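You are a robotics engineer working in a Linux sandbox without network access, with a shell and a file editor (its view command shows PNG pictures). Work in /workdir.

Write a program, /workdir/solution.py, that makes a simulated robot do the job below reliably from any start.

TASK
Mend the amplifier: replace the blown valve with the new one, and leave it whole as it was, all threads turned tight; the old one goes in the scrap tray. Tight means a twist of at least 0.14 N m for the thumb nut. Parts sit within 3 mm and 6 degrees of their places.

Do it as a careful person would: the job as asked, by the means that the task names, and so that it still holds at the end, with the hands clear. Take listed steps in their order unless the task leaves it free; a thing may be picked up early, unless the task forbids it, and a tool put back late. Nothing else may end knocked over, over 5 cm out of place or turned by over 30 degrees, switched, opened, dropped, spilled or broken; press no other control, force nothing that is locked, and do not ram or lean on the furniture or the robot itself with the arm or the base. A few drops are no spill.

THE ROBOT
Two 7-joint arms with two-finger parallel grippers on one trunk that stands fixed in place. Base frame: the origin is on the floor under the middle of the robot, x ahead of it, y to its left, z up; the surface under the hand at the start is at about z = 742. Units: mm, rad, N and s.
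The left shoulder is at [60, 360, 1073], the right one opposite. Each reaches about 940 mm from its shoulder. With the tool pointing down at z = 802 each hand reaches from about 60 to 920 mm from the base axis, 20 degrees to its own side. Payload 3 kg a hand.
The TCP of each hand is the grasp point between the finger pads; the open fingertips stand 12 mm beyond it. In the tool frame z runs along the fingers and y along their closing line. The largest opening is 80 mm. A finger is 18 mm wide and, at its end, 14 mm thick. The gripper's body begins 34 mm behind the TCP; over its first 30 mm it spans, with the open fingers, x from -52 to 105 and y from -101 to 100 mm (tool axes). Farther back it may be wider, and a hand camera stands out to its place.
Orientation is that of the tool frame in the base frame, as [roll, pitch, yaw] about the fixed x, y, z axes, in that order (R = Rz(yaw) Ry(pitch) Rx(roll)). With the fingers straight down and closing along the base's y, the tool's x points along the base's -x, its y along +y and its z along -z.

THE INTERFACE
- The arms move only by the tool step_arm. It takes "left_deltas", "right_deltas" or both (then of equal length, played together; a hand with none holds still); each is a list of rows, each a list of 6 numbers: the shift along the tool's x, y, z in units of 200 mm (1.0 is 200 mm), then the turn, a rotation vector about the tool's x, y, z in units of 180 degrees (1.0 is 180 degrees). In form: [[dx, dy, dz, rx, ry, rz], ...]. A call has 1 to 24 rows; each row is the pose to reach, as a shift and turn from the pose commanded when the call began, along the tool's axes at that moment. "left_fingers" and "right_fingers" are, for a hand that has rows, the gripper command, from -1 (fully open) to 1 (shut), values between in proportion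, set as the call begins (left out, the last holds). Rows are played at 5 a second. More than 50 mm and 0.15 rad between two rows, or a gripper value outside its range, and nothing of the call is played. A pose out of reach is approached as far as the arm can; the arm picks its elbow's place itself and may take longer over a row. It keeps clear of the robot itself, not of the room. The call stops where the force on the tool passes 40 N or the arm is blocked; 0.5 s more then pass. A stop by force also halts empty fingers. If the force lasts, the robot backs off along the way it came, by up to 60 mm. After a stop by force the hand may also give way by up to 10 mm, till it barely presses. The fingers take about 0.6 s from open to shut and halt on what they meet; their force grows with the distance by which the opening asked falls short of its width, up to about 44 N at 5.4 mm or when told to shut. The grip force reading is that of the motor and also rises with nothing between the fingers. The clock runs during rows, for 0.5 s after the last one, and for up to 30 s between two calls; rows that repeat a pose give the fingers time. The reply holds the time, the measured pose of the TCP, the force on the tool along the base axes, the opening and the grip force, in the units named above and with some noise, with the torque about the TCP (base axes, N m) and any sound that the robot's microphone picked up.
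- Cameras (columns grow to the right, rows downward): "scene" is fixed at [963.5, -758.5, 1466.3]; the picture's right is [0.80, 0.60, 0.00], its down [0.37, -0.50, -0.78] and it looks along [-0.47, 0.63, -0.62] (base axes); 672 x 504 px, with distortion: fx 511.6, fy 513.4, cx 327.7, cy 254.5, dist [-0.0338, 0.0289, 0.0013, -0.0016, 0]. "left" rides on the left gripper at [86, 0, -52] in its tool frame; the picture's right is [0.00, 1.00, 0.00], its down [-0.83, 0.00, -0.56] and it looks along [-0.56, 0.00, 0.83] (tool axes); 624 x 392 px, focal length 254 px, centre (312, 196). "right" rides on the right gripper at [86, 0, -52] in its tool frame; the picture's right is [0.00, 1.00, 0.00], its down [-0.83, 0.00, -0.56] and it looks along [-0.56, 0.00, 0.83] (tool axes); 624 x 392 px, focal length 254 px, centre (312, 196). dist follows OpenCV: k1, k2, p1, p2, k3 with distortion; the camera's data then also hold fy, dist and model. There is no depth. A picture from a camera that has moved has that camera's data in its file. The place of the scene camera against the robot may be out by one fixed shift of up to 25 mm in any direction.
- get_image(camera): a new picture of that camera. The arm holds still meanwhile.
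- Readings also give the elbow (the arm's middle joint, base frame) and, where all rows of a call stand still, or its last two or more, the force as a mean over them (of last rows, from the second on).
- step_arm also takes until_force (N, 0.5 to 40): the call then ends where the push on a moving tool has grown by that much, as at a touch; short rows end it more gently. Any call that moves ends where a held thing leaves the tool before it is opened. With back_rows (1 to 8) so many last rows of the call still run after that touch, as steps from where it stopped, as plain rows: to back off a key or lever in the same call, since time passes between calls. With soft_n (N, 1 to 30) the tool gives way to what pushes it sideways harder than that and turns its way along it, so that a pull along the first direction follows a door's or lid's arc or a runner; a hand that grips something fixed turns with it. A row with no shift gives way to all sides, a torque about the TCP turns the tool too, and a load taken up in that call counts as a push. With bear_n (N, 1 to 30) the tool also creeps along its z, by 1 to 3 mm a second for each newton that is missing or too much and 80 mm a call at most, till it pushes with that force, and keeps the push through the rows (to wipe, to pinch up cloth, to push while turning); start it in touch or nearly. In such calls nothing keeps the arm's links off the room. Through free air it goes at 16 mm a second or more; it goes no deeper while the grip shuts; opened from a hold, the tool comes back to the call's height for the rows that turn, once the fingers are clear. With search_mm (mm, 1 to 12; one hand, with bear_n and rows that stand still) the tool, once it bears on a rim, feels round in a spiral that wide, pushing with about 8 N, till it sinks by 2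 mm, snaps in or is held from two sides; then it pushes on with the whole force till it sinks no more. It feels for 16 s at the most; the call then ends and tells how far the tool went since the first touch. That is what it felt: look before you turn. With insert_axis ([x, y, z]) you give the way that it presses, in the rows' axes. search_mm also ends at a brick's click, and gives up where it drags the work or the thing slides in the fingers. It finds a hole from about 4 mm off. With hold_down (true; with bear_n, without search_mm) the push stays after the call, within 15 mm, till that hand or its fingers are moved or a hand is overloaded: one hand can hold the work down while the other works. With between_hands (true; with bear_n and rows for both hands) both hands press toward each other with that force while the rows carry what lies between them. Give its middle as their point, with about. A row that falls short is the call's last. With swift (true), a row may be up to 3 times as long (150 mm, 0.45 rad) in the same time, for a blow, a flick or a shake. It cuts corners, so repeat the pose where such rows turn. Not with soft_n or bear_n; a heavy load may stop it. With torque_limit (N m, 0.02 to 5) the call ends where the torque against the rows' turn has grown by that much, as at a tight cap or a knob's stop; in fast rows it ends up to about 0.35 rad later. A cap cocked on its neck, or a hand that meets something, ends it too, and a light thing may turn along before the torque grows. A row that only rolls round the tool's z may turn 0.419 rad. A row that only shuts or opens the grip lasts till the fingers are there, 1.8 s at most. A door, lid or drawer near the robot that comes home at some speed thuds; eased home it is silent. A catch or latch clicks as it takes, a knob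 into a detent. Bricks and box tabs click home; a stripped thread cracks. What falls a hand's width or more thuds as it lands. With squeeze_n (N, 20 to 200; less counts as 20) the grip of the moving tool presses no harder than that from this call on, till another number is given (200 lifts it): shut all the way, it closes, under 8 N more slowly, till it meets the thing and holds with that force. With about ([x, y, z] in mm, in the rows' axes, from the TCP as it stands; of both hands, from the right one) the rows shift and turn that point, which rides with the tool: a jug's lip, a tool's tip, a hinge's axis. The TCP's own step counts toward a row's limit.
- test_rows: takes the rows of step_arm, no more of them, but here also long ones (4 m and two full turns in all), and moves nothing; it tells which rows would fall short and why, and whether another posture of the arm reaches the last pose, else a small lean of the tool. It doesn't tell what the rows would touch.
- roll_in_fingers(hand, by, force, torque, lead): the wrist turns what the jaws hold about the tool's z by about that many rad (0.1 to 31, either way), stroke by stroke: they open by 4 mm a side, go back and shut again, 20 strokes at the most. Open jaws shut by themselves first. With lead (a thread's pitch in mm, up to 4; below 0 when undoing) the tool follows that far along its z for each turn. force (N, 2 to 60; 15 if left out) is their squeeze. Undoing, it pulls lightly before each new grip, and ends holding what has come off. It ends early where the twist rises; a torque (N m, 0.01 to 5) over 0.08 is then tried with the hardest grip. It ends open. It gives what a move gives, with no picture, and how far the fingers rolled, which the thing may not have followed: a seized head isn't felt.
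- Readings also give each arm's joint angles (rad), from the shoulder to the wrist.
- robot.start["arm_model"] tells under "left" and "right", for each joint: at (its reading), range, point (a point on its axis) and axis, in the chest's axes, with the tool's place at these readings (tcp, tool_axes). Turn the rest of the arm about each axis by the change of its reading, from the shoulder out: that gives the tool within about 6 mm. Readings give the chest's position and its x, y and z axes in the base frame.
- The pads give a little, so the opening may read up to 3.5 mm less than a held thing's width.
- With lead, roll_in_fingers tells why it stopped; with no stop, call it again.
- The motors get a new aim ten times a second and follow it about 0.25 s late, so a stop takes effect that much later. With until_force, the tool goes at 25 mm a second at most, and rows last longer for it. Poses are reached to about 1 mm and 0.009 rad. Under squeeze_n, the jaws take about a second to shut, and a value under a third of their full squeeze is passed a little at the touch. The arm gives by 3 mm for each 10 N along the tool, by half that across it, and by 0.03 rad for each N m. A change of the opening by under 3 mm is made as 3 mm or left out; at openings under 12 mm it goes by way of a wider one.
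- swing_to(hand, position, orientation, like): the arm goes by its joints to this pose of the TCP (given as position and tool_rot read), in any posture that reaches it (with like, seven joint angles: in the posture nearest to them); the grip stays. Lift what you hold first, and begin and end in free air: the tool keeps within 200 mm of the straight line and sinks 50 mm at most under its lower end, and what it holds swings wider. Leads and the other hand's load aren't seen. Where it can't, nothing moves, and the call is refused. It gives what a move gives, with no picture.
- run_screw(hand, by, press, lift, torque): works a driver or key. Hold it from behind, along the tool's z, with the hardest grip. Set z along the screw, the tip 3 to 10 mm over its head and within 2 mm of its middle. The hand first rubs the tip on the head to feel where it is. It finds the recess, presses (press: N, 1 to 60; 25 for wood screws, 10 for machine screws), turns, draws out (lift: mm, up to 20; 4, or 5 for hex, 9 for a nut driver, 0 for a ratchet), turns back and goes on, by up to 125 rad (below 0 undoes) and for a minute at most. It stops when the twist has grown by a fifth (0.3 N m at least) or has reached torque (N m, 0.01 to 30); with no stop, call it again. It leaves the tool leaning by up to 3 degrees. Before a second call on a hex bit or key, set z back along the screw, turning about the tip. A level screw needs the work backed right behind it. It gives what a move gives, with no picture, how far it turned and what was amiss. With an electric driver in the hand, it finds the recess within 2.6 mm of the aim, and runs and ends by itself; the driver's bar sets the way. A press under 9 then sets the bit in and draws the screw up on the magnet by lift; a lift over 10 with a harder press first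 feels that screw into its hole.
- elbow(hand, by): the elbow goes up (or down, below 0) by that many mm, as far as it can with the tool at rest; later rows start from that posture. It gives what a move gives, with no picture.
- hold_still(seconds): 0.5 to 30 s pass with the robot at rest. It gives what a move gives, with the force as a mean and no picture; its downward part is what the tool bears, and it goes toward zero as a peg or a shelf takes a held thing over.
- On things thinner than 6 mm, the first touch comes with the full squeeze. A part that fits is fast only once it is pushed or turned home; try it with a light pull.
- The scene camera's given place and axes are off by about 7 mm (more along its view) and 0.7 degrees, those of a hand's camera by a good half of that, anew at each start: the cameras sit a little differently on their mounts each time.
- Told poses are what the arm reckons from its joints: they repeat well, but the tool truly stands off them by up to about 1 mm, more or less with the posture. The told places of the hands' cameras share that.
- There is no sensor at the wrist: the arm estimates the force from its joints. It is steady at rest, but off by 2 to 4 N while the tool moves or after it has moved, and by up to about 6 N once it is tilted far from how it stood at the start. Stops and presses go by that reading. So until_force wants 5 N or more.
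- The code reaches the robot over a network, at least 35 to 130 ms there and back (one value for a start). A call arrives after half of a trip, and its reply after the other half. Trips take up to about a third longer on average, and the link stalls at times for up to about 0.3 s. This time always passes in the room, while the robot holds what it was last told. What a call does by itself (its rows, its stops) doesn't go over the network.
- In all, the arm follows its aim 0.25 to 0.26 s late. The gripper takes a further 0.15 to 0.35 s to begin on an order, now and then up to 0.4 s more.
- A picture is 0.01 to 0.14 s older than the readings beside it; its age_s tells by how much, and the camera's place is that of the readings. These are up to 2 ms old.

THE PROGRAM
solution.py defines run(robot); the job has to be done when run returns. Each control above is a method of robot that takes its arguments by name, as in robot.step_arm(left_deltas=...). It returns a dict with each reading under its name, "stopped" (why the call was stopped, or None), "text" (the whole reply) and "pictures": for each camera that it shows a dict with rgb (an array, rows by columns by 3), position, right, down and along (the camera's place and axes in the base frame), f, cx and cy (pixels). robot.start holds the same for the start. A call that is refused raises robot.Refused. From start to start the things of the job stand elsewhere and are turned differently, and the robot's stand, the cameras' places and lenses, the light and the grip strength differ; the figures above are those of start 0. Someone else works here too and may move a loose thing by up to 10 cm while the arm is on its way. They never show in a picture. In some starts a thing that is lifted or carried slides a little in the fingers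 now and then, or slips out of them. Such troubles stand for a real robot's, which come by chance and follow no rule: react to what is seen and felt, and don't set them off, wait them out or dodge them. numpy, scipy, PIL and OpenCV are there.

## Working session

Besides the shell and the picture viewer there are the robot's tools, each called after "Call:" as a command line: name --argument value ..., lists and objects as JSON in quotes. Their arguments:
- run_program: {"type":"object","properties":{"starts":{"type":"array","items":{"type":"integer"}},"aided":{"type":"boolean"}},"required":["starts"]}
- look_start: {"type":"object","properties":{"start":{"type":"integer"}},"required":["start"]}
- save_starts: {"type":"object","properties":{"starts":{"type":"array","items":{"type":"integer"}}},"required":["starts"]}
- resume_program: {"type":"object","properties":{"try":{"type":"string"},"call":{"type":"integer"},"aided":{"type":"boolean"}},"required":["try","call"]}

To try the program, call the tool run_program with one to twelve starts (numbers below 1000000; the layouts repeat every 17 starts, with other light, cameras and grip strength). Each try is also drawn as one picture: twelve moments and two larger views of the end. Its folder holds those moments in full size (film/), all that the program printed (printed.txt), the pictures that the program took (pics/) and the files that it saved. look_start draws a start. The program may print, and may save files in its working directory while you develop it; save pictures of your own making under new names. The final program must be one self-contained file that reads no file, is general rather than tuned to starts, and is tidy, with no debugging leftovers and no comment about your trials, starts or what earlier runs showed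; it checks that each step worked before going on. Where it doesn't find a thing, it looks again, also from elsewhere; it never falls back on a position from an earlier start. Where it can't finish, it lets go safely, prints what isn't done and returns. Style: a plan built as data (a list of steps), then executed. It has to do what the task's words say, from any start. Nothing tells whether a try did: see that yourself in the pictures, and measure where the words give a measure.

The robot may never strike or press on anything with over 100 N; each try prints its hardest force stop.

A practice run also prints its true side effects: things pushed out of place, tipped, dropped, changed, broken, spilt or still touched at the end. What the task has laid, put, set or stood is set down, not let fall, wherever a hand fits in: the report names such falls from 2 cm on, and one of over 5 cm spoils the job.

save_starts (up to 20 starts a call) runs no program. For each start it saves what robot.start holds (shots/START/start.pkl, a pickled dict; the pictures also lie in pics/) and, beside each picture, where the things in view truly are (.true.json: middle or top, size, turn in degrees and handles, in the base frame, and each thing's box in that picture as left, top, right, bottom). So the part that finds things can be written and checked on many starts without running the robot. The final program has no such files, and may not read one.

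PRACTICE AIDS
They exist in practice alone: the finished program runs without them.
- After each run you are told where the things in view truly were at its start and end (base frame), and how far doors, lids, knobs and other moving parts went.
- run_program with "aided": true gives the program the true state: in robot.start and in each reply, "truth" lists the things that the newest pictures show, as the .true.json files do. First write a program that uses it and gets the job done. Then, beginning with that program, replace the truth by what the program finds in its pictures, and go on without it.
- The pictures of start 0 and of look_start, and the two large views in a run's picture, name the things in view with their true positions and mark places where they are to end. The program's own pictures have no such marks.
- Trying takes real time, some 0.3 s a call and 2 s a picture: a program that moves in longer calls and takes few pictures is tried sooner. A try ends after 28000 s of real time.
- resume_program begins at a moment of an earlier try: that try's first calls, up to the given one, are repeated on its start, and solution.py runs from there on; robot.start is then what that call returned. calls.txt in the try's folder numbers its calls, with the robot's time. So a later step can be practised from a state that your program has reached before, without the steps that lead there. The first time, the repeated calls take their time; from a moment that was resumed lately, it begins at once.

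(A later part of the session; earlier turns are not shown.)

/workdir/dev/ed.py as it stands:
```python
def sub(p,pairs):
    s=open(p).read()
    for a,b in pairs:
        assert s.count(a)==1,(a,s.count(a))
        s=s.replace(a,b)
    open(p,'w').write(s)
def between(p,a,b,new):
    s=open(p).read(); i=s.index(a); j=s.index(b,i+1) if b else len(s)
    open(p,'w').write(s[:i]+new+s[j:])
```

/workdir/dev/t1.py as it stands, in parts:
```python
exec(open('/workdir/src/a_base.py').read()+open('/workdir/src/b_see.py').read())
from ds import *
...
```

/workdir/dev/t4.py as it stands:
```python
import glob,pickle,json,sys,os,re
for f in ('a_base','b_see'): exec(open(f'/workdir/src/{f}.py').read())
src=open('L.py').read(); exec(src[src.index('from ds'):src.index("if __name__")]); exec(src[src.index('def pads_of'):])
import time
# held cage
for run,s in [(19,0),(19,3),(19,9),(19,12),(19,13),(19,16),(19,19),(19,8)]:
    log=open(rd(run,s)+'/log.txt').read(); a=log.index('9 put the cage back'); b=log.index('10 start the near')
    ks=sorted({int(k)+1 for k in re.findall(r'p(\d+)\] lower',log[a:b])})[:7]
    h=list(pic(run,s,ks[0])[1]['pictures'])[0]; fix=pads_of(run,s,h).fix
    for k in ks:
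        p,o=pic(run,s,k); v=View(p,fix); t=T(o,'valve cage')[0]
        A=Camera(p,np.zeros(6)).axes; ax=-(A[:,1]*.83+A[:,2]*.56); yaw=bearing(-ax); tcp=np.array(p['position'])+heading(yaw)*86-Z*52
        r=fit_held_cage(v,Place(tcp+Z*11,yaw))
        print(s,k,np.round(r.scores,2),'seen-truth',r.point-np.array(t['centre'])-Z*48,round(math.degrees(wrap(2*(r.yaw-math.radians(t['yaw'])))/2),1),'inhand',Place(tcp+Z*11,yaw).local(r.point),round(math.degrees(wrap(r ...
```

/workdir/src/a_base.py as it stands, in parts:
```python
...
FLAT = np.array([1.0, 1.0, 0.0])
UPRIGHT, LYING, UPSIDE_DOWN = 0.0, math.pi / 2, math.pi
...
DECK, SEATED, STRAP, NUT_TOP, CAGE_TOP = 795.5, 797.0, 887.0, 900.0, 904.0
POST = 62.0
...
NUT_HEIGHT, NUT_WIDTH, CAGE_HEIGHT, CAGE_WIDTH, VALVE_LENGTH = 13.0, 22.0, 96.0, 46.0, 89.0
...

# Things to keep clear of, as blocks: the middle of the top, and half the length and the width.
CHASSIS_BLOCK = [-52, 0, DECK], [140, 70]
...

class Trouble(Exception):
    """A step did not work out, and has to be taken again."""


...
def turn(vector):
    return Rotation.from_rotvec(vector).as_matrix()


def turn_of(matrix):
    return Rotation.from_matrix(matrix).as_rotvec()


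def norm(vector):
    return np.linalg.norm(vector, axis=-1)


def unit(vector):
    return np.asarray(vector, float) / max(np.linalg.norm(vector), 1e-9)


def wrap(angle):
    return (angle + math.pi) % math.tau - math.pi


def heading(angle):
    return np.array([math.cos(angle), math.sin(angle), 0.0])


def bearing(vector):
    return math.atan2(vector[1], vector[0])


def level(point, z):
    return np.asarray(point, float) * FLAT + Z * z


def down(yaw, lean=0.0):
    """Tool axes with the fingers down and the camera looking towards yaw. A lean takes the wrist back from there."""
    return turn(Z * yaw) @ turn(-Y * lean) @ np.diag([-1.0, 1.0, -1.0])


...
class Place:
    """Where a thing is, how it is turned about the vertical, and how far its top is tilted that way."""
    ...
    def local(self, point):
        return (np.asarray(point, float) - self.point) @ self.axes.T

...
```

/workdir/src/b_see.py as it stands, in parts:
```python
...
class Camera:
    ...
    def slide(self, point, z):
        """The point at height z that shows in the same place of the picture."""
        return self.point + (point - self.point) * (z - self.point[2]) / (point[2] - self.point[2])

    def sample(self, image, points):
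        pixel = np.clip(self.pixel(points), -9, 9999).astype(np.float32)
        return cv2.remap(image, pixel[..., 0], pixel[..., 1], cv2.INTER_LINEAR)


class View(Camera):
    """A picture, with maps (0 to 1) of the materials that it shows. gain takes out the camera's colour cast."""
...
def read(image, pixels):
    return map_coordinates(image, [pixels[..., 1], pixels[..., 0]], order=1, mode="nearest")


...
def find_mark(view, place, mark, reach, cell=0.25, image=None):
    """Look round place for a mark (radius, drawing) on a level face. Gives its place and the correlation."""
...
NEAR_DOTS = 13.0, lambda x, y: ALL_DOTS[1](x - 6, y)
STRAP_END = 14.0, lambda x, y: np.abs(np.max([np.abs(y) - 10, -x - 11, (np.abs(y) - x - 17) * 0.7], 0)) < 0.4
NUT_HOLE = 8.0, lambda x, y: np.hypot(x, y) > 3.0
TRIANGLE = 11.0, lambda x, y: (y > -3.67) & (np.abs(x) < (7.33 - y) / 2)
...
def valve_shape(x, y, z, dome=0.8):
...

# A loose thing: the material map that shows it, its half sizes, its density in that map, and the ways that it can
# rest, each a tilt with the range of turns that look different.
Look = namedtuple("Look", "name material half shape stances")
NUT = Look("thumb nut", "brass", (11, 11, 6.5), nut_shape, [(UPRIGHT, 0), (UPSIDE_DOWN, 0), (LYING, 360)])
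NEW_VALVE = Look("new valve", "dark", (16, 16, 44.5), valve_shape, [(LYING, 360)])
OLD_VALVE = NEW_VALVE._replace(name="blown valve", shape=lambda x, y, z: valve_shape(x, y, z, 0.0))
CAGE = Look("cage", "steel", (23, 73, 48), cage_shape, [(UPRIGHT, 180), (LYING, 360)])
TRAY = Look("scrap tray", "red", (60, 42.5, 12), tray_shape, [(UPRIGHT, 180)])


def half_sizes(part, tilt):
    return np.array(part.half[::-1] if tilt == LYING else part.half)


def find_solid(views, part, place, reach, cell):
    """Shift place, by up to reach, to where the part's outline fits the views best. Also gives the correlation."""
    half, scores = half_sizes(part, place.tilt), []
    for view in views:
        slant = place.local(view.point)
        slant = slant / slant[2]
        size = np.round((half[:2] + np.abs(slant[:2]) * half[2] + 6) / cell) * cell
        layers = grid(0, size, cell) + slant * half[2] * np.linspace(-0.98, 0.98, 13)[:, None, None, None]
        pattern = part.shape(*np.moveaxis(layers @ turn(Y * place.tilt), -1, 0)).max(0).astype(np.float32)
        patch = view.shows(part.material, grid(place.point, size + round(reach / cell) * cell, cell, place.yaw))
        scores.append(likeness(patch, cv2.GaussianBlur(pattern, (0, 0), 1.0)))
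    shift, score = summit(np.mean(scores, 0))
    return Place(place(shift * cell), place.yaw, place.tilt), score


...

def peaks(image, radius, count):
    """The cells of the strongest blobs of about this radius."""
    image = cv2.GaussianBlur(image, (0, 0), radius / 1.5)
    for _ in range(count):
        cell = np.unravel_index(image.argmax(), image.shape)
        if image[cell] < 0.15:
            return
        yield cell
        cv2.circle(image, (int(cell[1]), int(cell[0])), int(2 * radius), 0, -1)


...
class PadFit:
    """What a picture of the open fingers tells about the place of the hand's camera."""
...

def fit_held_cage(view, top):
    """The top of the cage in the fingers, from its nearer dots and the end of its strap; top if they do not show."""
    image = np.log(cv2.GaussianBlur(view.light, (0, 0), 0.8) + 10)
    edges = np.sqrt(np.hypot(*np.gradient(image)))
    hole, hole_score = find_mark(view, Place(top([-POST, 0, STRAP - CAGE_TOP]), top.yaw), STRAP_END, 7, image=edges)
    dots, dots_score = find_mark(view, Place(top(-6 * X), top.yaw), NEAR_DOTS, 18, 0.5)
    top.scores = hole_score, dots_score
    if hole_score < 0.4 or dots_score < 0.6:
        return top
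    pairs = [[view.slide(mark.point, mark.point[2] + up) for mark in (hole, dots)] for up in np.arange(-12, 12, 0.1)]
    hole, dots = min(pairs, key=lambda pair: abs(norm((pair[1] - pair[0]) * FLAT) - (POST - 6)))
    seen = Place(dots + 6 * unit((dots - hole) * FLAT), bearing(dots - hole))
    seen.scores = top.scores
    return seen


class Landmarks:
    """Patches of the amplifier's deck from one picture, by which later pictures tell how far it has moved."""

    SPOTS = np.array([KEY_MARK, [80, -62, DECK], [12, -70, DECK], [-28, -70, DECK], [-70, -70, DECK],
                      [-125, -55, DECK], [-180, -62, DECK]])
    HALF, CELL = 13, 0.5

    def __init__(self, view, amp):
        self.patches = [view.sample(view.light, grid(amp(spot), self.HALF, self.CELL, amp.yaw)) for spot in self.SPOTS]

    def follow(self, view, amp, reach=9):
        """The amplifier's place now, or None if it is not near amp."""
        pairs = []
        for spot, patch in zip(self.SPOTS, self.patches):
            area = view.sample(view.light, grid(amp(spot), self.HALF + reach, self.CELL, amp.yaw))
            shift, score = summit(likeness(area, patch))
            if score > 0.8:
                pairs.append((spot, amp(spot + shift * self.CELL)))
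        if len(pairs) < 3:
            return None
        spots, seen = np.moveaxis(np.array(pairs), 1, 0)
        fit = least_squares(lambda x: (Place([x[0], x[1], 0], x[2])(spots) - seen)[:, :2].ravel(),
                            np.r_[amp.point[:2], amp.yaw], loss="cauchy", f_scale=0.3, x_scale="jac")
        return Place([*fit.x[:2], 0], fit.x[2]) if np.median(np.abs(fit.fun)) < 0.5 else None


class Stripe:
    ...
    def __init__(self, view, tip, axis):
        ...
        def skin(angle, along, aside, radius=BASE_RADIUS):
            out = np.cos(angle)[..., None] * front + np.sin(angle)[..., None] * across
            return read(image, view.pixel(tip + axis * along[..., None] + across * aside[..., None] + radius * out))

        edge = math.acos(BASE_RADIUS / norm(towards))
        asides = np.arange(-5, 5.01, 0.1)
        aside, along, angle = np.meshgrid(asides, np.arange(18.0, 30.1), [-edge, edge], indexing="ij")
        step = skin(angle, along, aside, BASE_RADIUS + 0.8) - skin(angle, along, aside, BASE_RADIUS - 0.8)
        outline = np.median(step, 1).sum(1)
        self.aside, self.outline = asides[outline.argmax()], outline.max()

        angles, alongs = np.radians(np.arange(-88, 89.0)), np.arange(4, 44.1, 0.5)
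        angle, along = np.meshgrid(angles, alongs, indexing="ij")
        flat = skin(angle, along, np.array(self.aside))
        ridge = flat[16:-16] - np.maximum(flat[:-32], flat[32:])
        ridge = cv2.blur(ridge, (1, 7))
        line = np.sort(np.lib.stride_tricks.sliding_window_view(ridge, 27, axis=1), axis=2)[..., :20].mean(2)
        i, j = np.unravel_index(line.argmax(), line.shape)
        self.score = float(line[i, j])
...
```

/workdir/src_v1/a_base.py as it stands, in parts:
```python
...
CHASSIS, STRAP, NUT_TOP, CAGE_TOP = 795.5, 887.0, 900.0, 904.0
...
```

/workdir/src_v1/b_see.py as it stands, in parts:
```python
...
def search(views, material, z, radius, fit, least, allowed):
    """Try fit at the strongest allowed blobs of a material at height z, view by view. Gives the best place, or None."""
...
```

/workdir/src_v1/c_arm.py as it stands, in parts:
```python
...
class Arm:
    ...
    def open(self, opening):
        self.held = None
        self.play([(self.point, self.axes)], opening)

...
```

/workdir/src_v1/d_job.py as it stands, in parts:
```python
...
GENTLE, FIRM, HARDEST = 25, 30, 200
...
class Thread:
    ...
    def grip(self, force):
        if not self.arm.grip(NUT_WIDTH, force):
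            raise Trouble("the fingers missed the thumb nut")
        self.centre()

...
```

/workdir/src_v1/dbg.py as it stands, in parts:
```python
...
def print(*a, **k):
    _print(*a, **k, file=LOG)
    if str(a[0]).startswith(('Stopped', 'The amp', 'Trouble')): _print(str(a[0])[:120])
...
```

```bash
cd /workdir/dev; python - <<'E'
from ed import *
p='/workdir/src/b_see.py'
sub(p,[("STRAP_END = 14.0, lambda x, y: np.abs(np.max([np.abs(y) - 10, -x - 11, (np.abs(y) - x - 17) * 0.7], 0)) < 0.4\n","")])
between(p,"def fit_held_cage","class Landmarks",'''def fit_held_cage(view, top):
    """How far the cage's top stands above and is turned from top. The fingers centre it, but let it slide and turn."""
    dots, score = find_mark(view, Place(top(-6 * X), top.yaw), NEAR_DOTS, 18, 0.5)
    if score < 0.55:
        raise Trouble("I cannot make out the cage in the fingers")
    camera, seen = top.local(view.point), top.local(dots.point)
    above = camera[2] * (seen[0] + 6) / (seen[0] - camera[0])
    middle = view.slide(dots.point, top.point[2] + above) + 6 * top.axes[0]
    sides = np.array([[[x, side * (10 + out), STRAP - CAGE_TOP] for x in range(-68, -44) for side in (1, -1)]
                      for out in (-0.6, 0.6)])
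    turns = np.radians(np.arange(-10, 10.1, 0.1))
    steps = [norm(np.diff(np.log(view.sample(view.rgb, Place(middle, top.yaw + more)(sides)) + 10), axis=0))
             for more in turns]
    sharpness = np.convolve(np.sqrt(steps).mean((1, 2)), np.hanning(9), "same")
    return np.array([above, turns[sharpness.argmax()]])


''')
s=open('t4.py').read()
s=s[:s.index("        print(s,k")]+"        print(s,k,'above',round(r[0],2),'truth above',round(t['centre'][2]+48-tcp[2]-11,1),'turn',round(math.degrees(r[1]),2),'truth',round(math.degrees(wrap(2*(math.radians(t['yaw'])-yaw))/2),1),t['centre'],t['tilt'])\n"
s=s.replace("[:7]\n","[:7]; ks=[int(re.findall(r'p(\\d+)\\] follow',log[a:b])[-1])]+ks\n")
open('t4.py','w').write(s)
E
python t4.py
```

```text
0 22 above 0.01 truth above -1.2 turn 1.4 truth 1.8 [797.0, 123.0, 962.0] 0
0 23 above 0.04 truth above -1.1 turn 0.4 truth 0.8 [797.0, 122.0, 856.0] 0
3 25 above -1.73 truth above -0.5 turn -0.2 truth 0.4 [777.0, 94.0, 963.0] 0
3 26 above -1.67 truth above -0.5 turn -0.0 truth -0.3 [779.0, 95.0, 864.0] 0
3 27 above -1.72 truth above -1.0 turn -0.0 truth -0.3 [778.0, 93.0, 864.0] 0
3 28 above -1.71 truth above -1.0 turn -0.0 truth -0.3 [780.0, 97.0, 865.0] 0
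3 29 above -1.84 truth above -0.5 turn -0.1 truth 0.1 [779.0, 95.0, 865.0] 0
3 30 above -1.29 truth above -0.6 turn -0.1 truth 0.3 [780.0, 96.0, 863.0] 2
3 31 above -1.19 truth above -0.2 turn -0.2 truth -0.0 [780.0, 95.0, 865.0] 1
3 32 above -1.27 truth above -0.5 turn -0.2 truth -0.3 [778.0, 95.0, 856.0] 0
9 43 above 1.25 truth above 0.8 turn 0.2 truth -0.3 [792.0, -103.0, 963.0] 0
9 27 above 0.69 truth above -0.1 turn -0.5 truth -0.5 [792.0, -102.0, 856.0] 0
9 28 above 0.58 truth above 0.1 turn -0.5 truth -0.5 [792.0, -100.0, 865.0] 0
9 29 above 0.73 truth above -0.4 turn -0.4 truth -0.5 [793.0, -105.0, 865.0] 0
9 30 above 1.41 truth above -0.2 turn -0.3 truth 0.0 [793.0, -104.0, 861.0] 3
9 31 above 1.03 truth above 0.8 turn 0.1 truth 0.2 [792.0, -102.0, 865.0] 0
9 32 above 1.04 truth above 0.2 turn 0.2 truth 0.6 [792.0, -102.0, 861.0] 0
9 33 above 1.06 truth above 0.3 turn -0.1 truth 0.6 [794.0, -101.0, 865.0] 0
12 24 above 0.31 truth above 0.1 turn 0.6 truth 0.4 [724.0, -56.0, 963.0] 0
12 25 above 0.49 truth above 0.2 turn 0.5 truth 0.6 [725.0, -55.0, 856.0] 0
13 24 above 0.2 truth above -0.6 turn 0.7 truth 1.1 [741.0, -116.0, 962.0] 0
13 25 above 0.64 truth above 0.1 turn 0.5 truth 0.4 [741.0, -116.0, 856.0] 0
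16 22 above 1.21 truth above 0.4 turn -0.4 truth -1.1 [848.0, 280.0, 963.0] 0
16 23 above 0.26 truth above 0.4 turn 0.2 truth -0.5 [859.0, 277.0, 864.0] 2
16 24 above 0.37 truth above 0.6 turn -0.0 truth -0.3 [860.0, 275.0, 866.0] 0
16 25 above 0.82 truth above 0.2 turn -0.4 truth -0.1 [857.0, 278.0, 856.0] 0
19 22 above -0.37 truth above -0.6 turn -0.0 truth -0.5 [731.0, -14.0, 963.0] 0
19 23 above 0.95 truth above 0.5 turn 0.2 truth 0.0 [731.0, -13.0, 864.0] 0
19 24 above 0.48 truth above -0.1 turn 0.3 truth -0.3 [730.0, -14.0, 856.0] 0
8 33 above -3.92 truth above -3.6 turn 0.2 truth 0.7 [808.0, 129.0, 959.0] 0
8 34 above -4.03 truth above -3.7 turn 0.2 truth 0.5 [809.0, 130.0, 856.0] 0
```

```bash
cd /workdir; for s in 0 8 14 15; do echo "== $s"; grep -E "^[0-9]+ |!!|STOP|heard|  truth|Stopped" runs/019_start$s/log.txt | grep -B1 -A3 -E "!!|STOP" | cut -c1-420 | head -24; done
```

```text
== 0
12 start the far thumb nut (call 544, pic 26, t 902.4)
      [557] STOP stopped in row 5 (left hand): the held thing left the tool; the commanded pose is now the measured one
   !! Dropped the left hand lost what it held | check_hold:651 < play:641 < rise:688 < fetch_nut:1066 < start_nut:1072 < wrapped:1532
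      truth {'thumb nut': [([765.0, 176.0, 893.0], -52.0, 0), ([640.0, 45.0, 746.0], -37.0, 0)], 'valve cage': [([797.0, 123.0, 856.0], -59.0, 0)], 'new valve': [([796.0, 123.0, 842.0], -59.0, 0)], 'blown valve': [([527.0, -463.0, 769.0], 24.0, 92)], 'scrap tray': []}
12 start the far thumb nut (call 563, pic 30, t 924.2)
13 screw the far thumb nut tight (call 608, pic 35, t 977.6)
== 8
      [344] heard: thud
      [344] STOP stopped in row 4 (right hand): the held thing left the tool; the commanded pose is now the measured one
   !! Dropped the right hand lost what it held | check_hold:651 < play:641 < move:666 < travel:711 < come_to_meeting:1195 < hand_over:1207
      truth {'thumb nut': [([650.0, 19.0, 746.0], -107.0, 0), ([649.0, 91.0, 746.0], -33.0, 0)], 'valve cage': [([576.0, 208.0, 788.0], -16.0, 0)], 'new valve': [([577.0, -475.0, 758.0], -128.0, 92)], 'blown valve': [([600.0, -146.0, 763.0], -6.0, 92)], 'scrap tray': [([575.0, -144.0, 759.0], -95.0, 6)]}
8 fit the new valve (call 350, pic 20, t 608.3)
      [539] heard: snap
== 14
3 put the far thumb nut aside (call 116, pic 10, t 179.5)
      [117] STOP stopped in row 5 (right hand): the held thing left the tool; the commanded pose is now the measured one
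   !! Dropped the right hand lost what it held | check_hold:651 < play:641 < rise:688 < park_nut:1024 < wrapped:1532
      truth {'thumb nut': [([491.0, 44.0, 754.0], 64.0, 123), ([746.0, -135.0, 893.0], -94.0, 0)], 'valve cage': [([750.0, -73.0, 856.0], -94.0, 0)], 'new valve': [([371.0, -578.0, 765.0], -114.0, 92)], 'blown valve': [([750.0, -73.0, 842.0], -94.0, 0)], 'scrap tray': []}
3 put the far thumb nut aside (call 123, pic 13, t 186.1)
   !! Trouble the thumb nut is not where it was | fetch_nut:1060 < park_nut:1023 < wrapped:1532
      truth {'thumb nut': [([431.0, 28.0, 750.0], -157.0, 90), ([746.0, -135.0, 893.0], -94.0, 0)], 'valve cage': [([750.0, -73.0, 856.0], -94.0, 0)], 'new valve': [([371.0, -578.0, 765.0], -114.0, 92)], 'blown valve': [([750.0, -73.0, 842.0], -94.0, 0)], 'scrap tray': [([542.0, -398.0, 762.0], 39.0, 0)]}
3 put the far thumb nut aside (call 150, pic 21, t 213.7)
   !! Trouble the thumb nut is not where it was | fetch_nut:1060 < park_nut:1023 < wrapped:1532
      truth {'thumb nut': [([431.0, 28.0, 750.0], -157.0, 90), ([746.0, -135.0, 893.0], -94.0, 0)], 'valve cage': [([750.0, -73.0, 856.0], -94.0, 0)], 'new valve': [([371.0, -578.0, 765.0], -114.0, 92)], 'blown valve': [([750.0, -73.0, 842.0], -94.0, 0)], 'scrap tray': [([542.0, -398.0, 762.0], 39.0, 0)]}
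3 put the far thumb nut aside (call 169, pic 27, t 233.7)
   !! Trouble the thumb nut is not where it was | fetch_nut:1060 < park_nut:1023 < wrapped:1532
      truth {'thumb nut': [([431.0, 28.0, 750.0], -157.0, 90), ([746.0, -135.0, 893.0], -94.0, 0)], 'valve cage': [([750.0, -73.0, 856.0], -94.0, 0)], 'new valve': [([371.0, -578.0, 765.0], -114.0, 92)], 'blown valve': [([750.0, -73.0, 842.0], -94.0, 0)], 'scrap tray': [([542.0, -398.0, 762.0], 39.0, 0)]}
Stopped. Not done: put the far thumb nut aside; unscrew the near thumb nut; put the near thumb nut aside; put the cage aside; lay the blown valve in the scrap tray; fit the new valve; put the cage back; start the near thumb nut; screw the near thumb nut tight; start the far thumb nut; screw the far thumb nut tight; take the hands clear.
== 15
      [116] heard: thud
      [116] STOP stopped in row 2 (left hand): the held thing left the tool; the commanded pose is now the measured one
   !! Dropped the left hand lost what it held | check_hold:651 < play:641 < move:666 < travel:711 < set_down:974 < park_nut:1027
      truth {'thumb nut': [([728.0, 260.0, 893.0], -87.0, 0), ([824.0, 199.0, 756.0], -4.0, 85)], 'valve cage': [([732.0, 199.0, 856.0], -87.0, 0)], 'new valve': [([457.0, -120.0, 765.0], -53.0, 92)], 'blown valve': [([732.0, 199.0, 842.0], -87.0, 0)], 'scrap tray': [([513.0, -221.0, 762.0], -175.0, 0)]}
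3 put the far thumb nut aside (call 122, pic 13, t 175.6)
   !! Trouble I cannot find the thumb nut | find_nut:1045 < fetch_nut:1054 < park_nut:1023 < wrapped:1532
      truth {'thumb nut': [([728.0, 260.0, 893.0], -87.0, 0), ([941.0, 267.0, 750.0], 24.0, 90)], 'valve cage': [([732.0, 199.0, 856.0], -87.0, 0)], 'new valve': [([457.0, -120.0, 765.0], -53.0, 92)], 'blown valve': [([732.0, 199.0, 842.0], -87.0, 0)], 'scrap tray': []}
3 put the far thumb nut aside (call 148, pic 21, t 199.2)
   !! Trouble I cannot find the thumb nut | find_nut:1045 < fetch_nut:1054 < park_nut:1023 < wrapped:1532
      truth {'thumb nut': [([728.0, 260.0, 893.0], -87.0, 0), ([941.0, 267.0, 750.0], 24.0, 90)], 'valve cage': [([732.0, 199.0, 856.0], -87.0, 0)], 'new valve': [([457.0, -120.0, 765.0], -53.0, 92)], 'blown valve': [([732.0, 199.0, 842.0], -87.0, 0)], 'scrap tray': []}
3 put the far thumb nut aside (call 174, pic 29, t 221.5)
   !! Trouble I cannot find the thumb nut | find_nut:1045 < fetch_nut:1054 < park_nut:1023 < wrapped:1532
      truth {'thumb nut': [([728.0, 260.0, 893.0], -87.0, 0), ([941.0, 267.0, 750.0], 24.0, 90)], 'valve cage': [([732.0, 199.0, 856.0], -87.0, 0)], 'new valve': [([457.0, -120.0, 765.0], -53.0, 92)], 'blown valve': [([732.0, 199.0, 842.0], -87.0, 0)], 'scrap tray': []}
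Stopped. Not done: put the far thumb nut aside; unscrew the near thumb nut; put the near thumb nut aside; put the cage aside; lay the blown valve in the scrap tray; fit the new valve; put the cage back; start the near thumb nut; screw the near thumb nut tight; start the far thumb nut; screw the far thumb nut tight; take the hands clear.
```

```bash
cd /workdir; for d in runs/019_start* runs/017_start* ; do echo "== $d"; awk '/^8 fit/,/^9 put/' $d/log.txt | grep -E "stripe_in|__init__|follow" | tail -5 | sed -e 's/ cage \[.*//' | cut -c1-170; done 2>/dev/null | grep -v "^$" | head -90
```

```text
== runs/019_start0
    [356 p18] stripe_in: <stripe sc 0.65 roll 15.3 ang -12 aside 1.1 along -2.8 outl 1.22>
    [364 p19] follow: <[795.6 122.6   0. ] -59.7> truth [([764.0, 164.0, 817.0], -59.0, 0)]
    [364 p19] __init__: <stripe sc 1.28 roll 0.0 ang -12 aside -0.5 along -3.2 outl 1.53> truth [([795.0, 122.0, 973.0], -75.0, 0)]
    [364 p19] stripe_in: <stripe sc 1.28 roll 16.0 ang -12 aside -0.5 along -3.2 outl 1.53>
    [384 p20] __init__: <stripe sc 0.86 roll 0.0 ang -12 aside -0.4 along -2.1 outl 0.97> truth [([796.0, 122.0, 842.0], -59.0, 1)]
== runs/019_start10
== runs/019_start12
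    [411 p20] stripe_in: <stripe sc 0.90 roll -1.1 ang 0 aside -1.4 along 1.4 outl 0.75>
    [418 p21] follow: <[724.9 -54.8   0. ] -87.3> truth [([716.0, -4.0, 817.0], -87.0, 0)]
    [418 p21] __init__: <stripe sc 1.32 roll 0.0 ang -3 aside 0.3 along -1.1 outl 1.17> truth [([726.0, -55.0, 973.0], -88.0, 0)]
    [418 p21] stripe_in: <stripe sc 1.32 roll 1.3 ang -3 aside 0.3 along -1.1 outl 1.17>
    [435 p22] __init__: <stripe sc 1.13 roll 0.0 ang -4 aside 0.3 along -1.0 outl 1.10> truth [([726.0, -55.0, 842.0], -87.0, 0)]
== runs/019_start13
    [410 p20] stripe_in: <stripe sc 0.91 roll 4.2 ang -5 aside 0.1 along 3.4 outl 1.01>
    [417 p21] follow: <[ 740.5 -116.     0. ] -130.2> truth [([770.0, -72.0, 817.0], -130.0, 0)]
    [417 p21] __init__: <stripe sc 1.26 roll 0.0 ang -4 aside 0.7 along 3.2 outl 1.00> truth [([741.0, -117.0, 976.0], -132.0, 0)]
    [417 p21] stripe_in: <stripe sc 1.26 roll 1.8 ang -4 aside 0.7 along 3.2 outl 1.00>
    [437 p22] __init__: <stripe sc 1.08 roll 0.0 ang -3 aside -0.3 along 0.1 outl 1.29> truth [([741.0, -116.0, 842.0], -130.0, 0)]
== runs/019_start14
== runs/019_start15
== runs/019_start16
    [393 p18] stripe_in: <stripe sc 0.84 roll 14.7 ang -16 aside 1.5 along -3.1 outl 1.85>
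    [402 p19] follow: <[857.3 277.1   0. ] -43.8> truth [([815.0, 308.0, 817.0], -44.0, 0)]
    [402 p19] __init__: <stripe sc 0.90 roll 0.0 ang -15 aside 0.2 along -2.6 outl 1.52> truth [([846.0, 279.0, 971.0], -59.0, 1)]
    [402 p19] stripe_in: <stripe sc 0.90 roll 14.5 ang -15 aside 0.2 along -2.6 outl 1.52>
    [419 p20] __init__: <stripe sc 0.77 roll 0.0 ang -14 aside -0.1 along 0.9 outl 1.61> truth [([857.0, 277.0, 842.0], -44.0, 0)]
== runs/019_start19
    [321 p18] stripe_in: <stripe sc 0.63 roll 15.5 ang -17 aside 0.5 along -2.8 outl 2.30>
    [329 p19] follow: <[731.9 -13.2   0. ] -124.6> truth [([754.0, 33.0, 817.0], -125.0, 0)]
    [329 p19] __init__: <stripe sc 1.25 roll 0.0 ang -16 aside -0.6 along -1.1 outl 1.23> truth [([731.0, -13.0, 971.0], -140.0, 1)]
    [329 p19] stripe_in: <stripe sc 1.25 roll 15.3 ang -16 aside -0.6 along -1.1 outl 1.23>
    [344 p20] __init__: <stripe sc 1.06 roll 0.0 ang -18 aside 0.3 along 0.9 outl 1.08> truth [([731.0, -14.0, 842.0], -124.0, 1)]
== runs/019_start3
    [391 p21] stripe_in: <stripe sc 1.24 roll -0.6 ang -3 aside 0.9 along -1.3 outl 1.46>
    [398 p22] follow: <[778.5  94.1   0. ] -115.6> truth [([794.0, 144.0, 817.0], -115.0, 0)]
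    [398 p22] __init__: <stripe sc 1.41 roll 0.0 ang 2 aside -1.7 along 0.8 outl 0.55> truth [([779.0, 94.0, 972.0], -113.0, 1)]
    [398 p22] stripe_in: <stripe sc 1.41 roll -5.4 ang 2 aside -1.7 along 0.8 outl 0.55>
    [418 p23] __init__: <stripe sc 1.27 roll 0.0 ang -4 aside 0.4 along 0.8 outl 0.65> truth [([778.0, 93.0, 842.0], -119.0, 2)]
== runs/019_start5
== runs/019_start8
    [523 p29] stripe_in: <stripe sc 1.34 roll 1.1 ang -3 aside 0.2 along -1.6 outl 2.04>
    [530 p30] follow: <[808.5 128.5   0. ] -63.7> truth [([779.0, 173.0, 817.0], -63.0, 0)]
    [530 p30] __init__: <stripe sc 1.16 roll 0.0 ang -2 aside 0.2 along 1.0 outl 0.88> truth [([810.0, 130.0, 974.0], -63.0, 0)]
    [530 p30] stripe_in: <stripe sc 1.16 roll -0.1 ang -2 aside 0.2 along 1.0 outl 0.88>
    [550 p31] __init__: <stripe sc 0.94 roll 0.0 ang -2 aside -0.0 along 0.9 outl 0.90> truth [([809.0, 129.0, 842.0], -63.0, 0)]
== runs/019_start9
    [478 p22] stripe_in: <stripe sc 0.82 roll 5.7 ang -3 aside 0.7 along -2.4 outl 0.71>
    [485 p23] follow: <[ 791.3 -101.8    0. ] -79.5> truth [([776.0, -52.0, 817.0], -79.0, 0)]
    [485 p23] __init__: <stripe sc 1.38 roll 0.0 ang 0 aside -0.3 along -2.3 outl 1.37> truth [([790.0, -103.0, 972.0], -82.0, 0)]
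    [485 p23] stripe_in: <stripe sc 1.38 roll 2.2 ang 0 aside -0.3 along -2.3 outl 1.37>
    [499 p24] __init__: <stripe sc 1.14 roll 0.0 ang -1 aside 0.1 along -0.8 outl 0.99> truth [([792.0, -102.0, 842.0], -80.0, 1)]
== runs/017_start0
== runs/017_start1
== runs/017_start16
== runs/017_start2
== runs/017_start3
== runs/017_start4
== runs/017_start5
== runs/017_start6
== runs/017_start7
```

```bash
cd /workdir
cd dev; python - <<'E'
from ed import *
p='/workdir/src/a_base.py'
between(p,"# Things to keep clear of","class Trouble",'''# Things on the amplifier to keep clear of, as blocks: the middle of the top, and half the length and the width.
AMP_BLOCKS = [([-52, 0, DECK], [140, 70]), ([0, -77, 780], [88, 8]), ([-99, -41, 849], [12, 12]),
              ([-95, 42, 846], [11, 11]), ([-152, 0, 858], [34, 62]),
              ([POST, 0, 894], [6, 6]), ([-POST, 0, 894], [6, 6])]
VALVE_BLOCKS = [([0, 0, SEATED + VALVE_LENGTH], [16, 16])]
CAGE_BLOCKS = [([0, 0, CAGE_TOP], [23, 23]), ([0, 0, STRAP], [73, 10])]


''')
p='/workdir/src/b_see.py'
sub(p,[("        outline = np.median(step, 1).sum(1)\n        self.aside, self.outline = asides[outline.argmax()], outline.max()\n",
"        self.aside = asides[(np.median(step, 1).sum(1) - 0.08 * asides ** 2).argmax()]\n"),
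('''# A loose thing: the material map that shows it, its half sizes, its density in that map, and the ways that it can
# rest, each a tilt with the range of turns that look different.
Look = namedtuple("Look", "name material half shape stances")
NUT = Look("thumb nut", "brass", (11, 11, 6.5), nut_shape, [(UPRIGHT, 0), (UPSIDE_DOWN, 0), (LYING, 360)])
NEW_VALVE = Look("new valve", "dark", (16, 16, 44.5), valve_shape, [(LYING, 360)])
OLD_VALVE = NEW_VALVE._replace(name="blown valve", shape=lambda x, y, z: valve_shape(x, y, z, 0.0))
CAGE = Look("cage", "steel", (23, 73, 48), cage_shape, [(UPRIGHT, 180), (LYING, 360)])
TRAY = Look("scrap tray", "red", (60, 42.5, 12), tray_shape, [(UPRIGHT, 180)])
''','''# A kind of loose thing: the material map that shows it, its half sizes, the radius of the room that it needs, its
# density in that map, and the ways that it can rest, each a tilt with the range of turns that look different.
Kind = namedtuple("Kind", "name material half room shape stances")
NUT = Kind("thumb nut", "brass", (11, 11, 6.5), 17, nut_shape, [(UPRIGHT, 0), (UPSIDE_DOWN, 0), (LYING, 360)])
NEW_VALVE = Kind("new valve", "dark", (16, 16, 44.5), 45, valve_shape, [(LYING, 360)])
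OLD_VALVE = NEW_VALVE._replace(name="blown valve", shape=lambda x, y, z: valve_shape(x, y, z, 0.0))
CAGE = Kind("cage", "steel", (23, 73, 48), 28, cage_shape, [(UPRIGHT, 180), (LYING, 360)])
TRAY = Kind("scrap tray", "red", (60, 42.5, 12), 70, tray_shape, [(UPRIGHT, 180)])
'''),
])
s=open(p).read()
i=s.index("def half_sizes"); j=s.index("def peaks")
blk=s[i:j].replace("(part, ","(kind, ").replace("part.","kind.").replace("views, part,","views, kind,").replace("[view], part","[view], kind")
s=s[:i]+blk+s[j:]
open(p,'w').write(s)
print(blk)
E
cat > /workdir/src/c_arm.py <<'E'
# ---------------------------------------------------------------------------------------------------- the arms

CLEAR = 1000.0  # at this height of the TCP, whatever it carries passes over the amplifier
LEAFLETS = 700.0  # beyond this x, tall things stand beside the amplifier
MEETING = np.array([500.0, 0.0, 1030.0])  # where a part's middle is when it changes hands


class Arm:
    """One arm with its gripper and camera. point and axes are the pose that it was last told to take."""

    def __init__(self, robot, name):
        start, model = robot.start, robot.start["arm_model"][name]
        self.robot, self.name, self.side = robot, name, 1 if name == "left" else -1
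        self.reply = start
        self.point, self.axes = self.measured()
        self.shoulder = np.array(start["chest position"]) + np.array(model["point"][1]) @ np.array(start["chest axes"])
        self.roll_range = model["range"][6]
        self.held = self.grip = None  # the part that it carries, and how
        self.gain = 1.0
        self.pads = self.fit_pads(start["pictures"][name])
        self.fix = self.pads.fix

    def reading(self, name):
        return self.reply[f"{self.name}_{name}"]

    def measured(self):
        axes = Rotation.from_euler("xyz", self.reading("tool_rot")).as_matrix()
        return np.array(self.reading("position"), float), axes

    def yaw(self):
        return bearing(self.axes[:, 1]) - math.pi / 2

    def points_down(self):
        return self.axes[2, 2] < -0.4

    def heard(self, sound):
        return any("heard" in line and sound in line for line in self.reply["text"].splitlines())

    def fit_pads(self, picture):
        point, axes = self.measured()
        turned = {key: np.asarray(picture[key]) @ axes for key in ("right", "down", "along")}
        return PadFit(dict(picture, position=(picture["position"] - point) @ axes, **turned))

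    def look(self):
        self.rest()
        return View(self.robot.get_image(camera=self.name)["pictures"][self.name], self.fix, self.gain)

    def rest(self, seconds=0.6):
        self.reply = self.robot.hold_still(seconds=seconds)
        self.check_hold()

    # -- what the arm can reach

    def azimuth(self, point):
        return bearing(point - self.shoulder)

    def reaches(self, point, axes, margin=4.0):
        """Whether the wrist, 207 mm behind the TCP and 88 mm aside, comes within the arm's length of the shoulder."""
        way = self.shoulder - point + 207 * axes[:, 2]
        along = way @ axes[:, 2]
        return math.hypot(along, norm(way - along * axes[:, 2]) - 88) <= 719.4 - margin

    def drawn_in(self, point, axes, margin=4.0):
        while not self.reaches(point, axes, margin):
            point = point - heading(self.azimuth(point))
        return point

    def roll_room(self, point, yaw):
        """How far the last joint is from its nearer stop with the fingers down at this yaw."""
        low, high = self.roll_range
        return (high - low) / 2 - abs(wrap(self.side * (yaw - self.azimuth(point)) - (low + high) / 2))

    def can_take(self, point, axes):
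        """Ask the robot whether the arm gets to this pose from where it is."""
        poses = self.line(point, axes, 40.0)
        rows = self.rows(poses[::-math.ceil(len(poses) / 12)][::-1])
        return "every row is in reach" in self.robot.test_rows(**{f"{self.name}_deltas": rows})["text"]

    # -- moves

    def rows(self, poses):
        return [np.r_[(point - self.point) @ self.axes / 200, turn_of(self.axes.T @ axes) / math.pi].tolist()
                for point, axes in poses]

    def play(self, poses, opening=None, **options):
        """Go through the poses. Gives True if a push or a twist that was asked for ended the move."""
        if opening is not None:
            options[f"{self.name}_fingers"] = 1 - opening / 40
        for first in range(0, len(poses), 24):
            batch = poses[first:first + 24]
            self.reply = self.robot.step_arm(**{f"{self.name}_deltas": self.rows(batch)}, **options)
            stopped = self.reply["stopped"]
            if stopped and "row's line" in stopped:
                point, axes = batch[min(int(re.search(r"row (\d+)", stopped).group(1)), len(batch)) - 1]
                way = point - self.point
                share = np.clip((self.measured()[0] - self.point) @ way / max(way @ way, 1e-9), 0, 1)
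                self.point, self.axes = self.point + way * share, self.axes @ turn(turn_of(self.axes.T @ axes) * share)
            else:
                self.point, self.axes = self.measured() if stopped else batch[-1]
            self.check_hold(stopped or "")
            if stopped and options.keys() & {"until_force", "torque_limit"}:
                return True
            if stopped:
                raise Trouble(f"the {self.name} hand was {stopped}")
        return False

    def check_hold(self, stopped=""):
        if self.held and (self.reading("grip_width") < self.grip.width - 6 or "left the tool" in stopped):
            part = self.leave(LOST)
            raise Trouble(f"the {part.kind.name} slipped out of the {self.name} hand")

    def line(self, point, axes, pace):
        """The poses on a straight way, pace mm apart, rolling the way that the last joint allows."""
        normal = np.cross(self.axes[:, 2], axes[:, 2])
        tilt = unit(normal) * math.atan2(norm(normal), self.axes[:, 2] @ axes[:, 2])
        roll = turn_of((turn(tilt) @ self.axes).T @ axes)[2]
        if abs(roll) > 0.5:
            swing = self.azimuth(point) - self.azimuth(self.point)
            joint = self.reading("joint angles")[6] - self.side * (roll + swing)
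            roll += self.side * math.tau * round((joint - np.mean(self.roll_range)) / math.tau)
        only_rolls = norm(point - self.point) < 1 and norm(tilt) < 1e-3
        count = math.ceil(max(1e-6, norm(point - self.point) / pace,
                              math.hypot(norm(tilt), roll) / (0.33 if only_rolls else 0.13)))
        return [(self.point + (point - self.point) * t, turn(tilt * t) @ self.axes @ turn(Z * roll * t))
                for t in np.arange(1, count + 1) / count]

    def move(self, point, axes=None, pace=40.0, **options):
        return self.play(self.line(point, self.axes if axes is None else axes, pace), **options)

    def shift(self, way, pace=10.0, **options):
        return self.move(self.point + way, pace=pace, **options)

    def feel(self, way, force=8.0):
        """Shift slowly until something pushes back. Gives whether it did."""
        return self.shift(way, pace=max(2.0, norm(way) / 24), until_force=force)

    def lower(self, z):
        """Go straight down till something bears the tool, at most a little past z. Gives how far above z it ends."""
        for again in (True, False):
            self.feel(Z * (z - 7 - self.point[2]), 6.0)
            above = self.measured()[0][2] - z
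            if above < 3 or not again:
                return above
            self.shift(Z * 3)

    def rise(self, z, pace=12.0):
        """Go straight up as far as the arm's length allows, and inwards from there."""
        if z > self.point[2] + 0.5:
            heights = np.linspace(self.point[2], z, math.ceil((z - self.point[2]) / pace) + 2)[1:]
            self.play([(self.drawn_in(level(self.point, height), self.axes, 1.0), self.axes) for height in heights])

    def settle(self, point, axes=None, pace=25.0):
        """Go to point, in free air, and take out what the arm falls short of it by."""
        self.move(point, axes, pace)
        for _ in range(3):
            self.rest()
            off = point - self.measured()[0]
            if norm(off * FLAT) < 0.35 or norm(off) > 5:
                return
            self.shift(off)

    def travel(self, point, axes, high=CLEAR):
        """Rise to high, cross the bench and come down. A small turn on the spot is made at once."""
        pace = 30.0 if self.held else 45.0
        if norm((point - self.point) * FLAT) > 15 or norm(turn_of(self.axes.T @ axes)) > 0.3:
            high = max(high, point[2], self.point[2] if high == CLEAR else 0)
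            self.rise(high, pace)
            start, end = self.point, self.drawn_in(level(point, high), axes)
            if abs(start[1] - end[1]) > 150:
                for stop in (start, end):
                    if stop[0] > LEAFLETS + 30:
                        self.move(stop - X * (stop[0] - LEAFLETS), pace=pace)
            self.move(end, axes, pace)
        if norm(point - self.point) + norm(self.axes - axes).max() > 1e-3:
            self.move(point, axes, pace)

    def withdraw(self):
        """Go to the arm's own side, high up and out of the other arm's way."""
        home = np.array([380.0, 470.0 * self.side, 1100.0])
        if self.points_down():
            self.travel(home, down(0.0))
        else:
            self.move(home, down(0.0))

    # -- the gripper

    def open(self, opening):
        self.play([(self.point, self.axes)], opening)

    def shut(self, width, force):
        """Shut the fingers. Gives whether they hold something of about this width."""
        self.play([(self.point, self.axes)], 0, squeeze_n=force)
        return width - 3.5 < self.reading("grip_width") < width + 1.5

    def hold(self, part, grip):
        """From now on each move checks that the part is still in the fingers."""
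        self.held, self.grip, part.state = part, grip, HELD

    def take(self, part, grip):
        if not self.shut(grip.width, GENTLE if part.kind is NUT else FIRM):
            raise Trouble(f"the {self.name} hand missed the {part.kind.name}")
        self.hold(part, grip)

    def leave(self, state):
        """Note that the part is no longer carried, and where it is. Gives the part."""
        part, self.held = self.held, None
        part.state, part.place = state, self.grip.place(*self.measured())
        return part

    def release(self, state):
        self.leave(state)
        self.open(self.grip.opening)

    def back_off(self):
        """Get clear after a trouble, the way that the fingers went in."""
        if not self.held:
            self.open(min(max(self.reading("grip_width") + 14, 40), 80))
        if self.points_down():
            self.rise(min(self.point[2] + 100, CLEAR))
        elif not self.held and norm(self.point - MEETING) < 60:
            self.shift(-70 * self.axes[:, 2], 20.0)
E
grep -n "test_rows" -r /workdir/dev/*.py | head; grep -rh -i "row" /workdir/runs/021_start8/log.txt | head -8
```

```text
def half_sizes(kind, tilt):
    return np.array(kind.half[::-1] if tilt == LYING else kind.half)


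def find_solid(views, kind, place, reach, cell):
    """Shift place, by up to reach, to where the part's outline fits the views best. Also gives the correlation."""
    half, scores = half_sizes(kind, place.tilt), []
    for view in views:
        slant = place.local(view.point)
        slant = slant / slant[2]
        size = np.round((half[:2] + np.abs(slant[:2]) * half[2] + 6) / cell) * cell
        layers = grid(0, size, cell) + slant * half[2] * np.linspace(-0.98, 0.98, 13)[:, None, None, None]
        pattern = kind.shape(*np.moveaxis(layers @ turn(Y * place.tilt), -1, 0)).max(0).astype(np.float32)
        patch = view.shows(kind.material, grid(place.point, size + round(reach / cell) * cell, cell, place.yaw))
        scores.append(likeness(patch, cv2.GaussianBlur(pattern, (0, 0), 1.0)))
    shift, score = summit(np.mean(scores, 0))
    return Place(place(shift * cell), place.yaw, place.tilt), score


def fit_part(views, kind, point, floor, raised=(0.0,)):
    """The part's middle and stance near point, resting on floor or so much over it. Also gives the correlation."""
    cell, fits = min(kind.half[0] / 8, 2.0), []
    for (tilt, spread), up in itertools.product(kind.stances, raised):
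        middle = level(point, floor + up + half_sizes(kind, tilt)[2])
        rough, _ = best(find_solid(views, kind, Place(middle, yaw, tilt), 15 * cell, cell)
                        for yaw in np.radians(range(0, spread + 1, 12)))
        place, score = best(find_solid(views, kind, Place(rough.point, rough.yaw + more, tilt), 3 * cell, cell / 2)
                            for more in np.radians(range(-10, 11, 2) if spread else [0]))
        fits.append((place, score - 0.002 * up))
    return best(fits)



/workdir/dev/x2.py:15:        o = robot.test_rows(left_deltas=rows); _print({k: v for k, v in o.items() if k in ('text', 'stopped')}, list(o))
```

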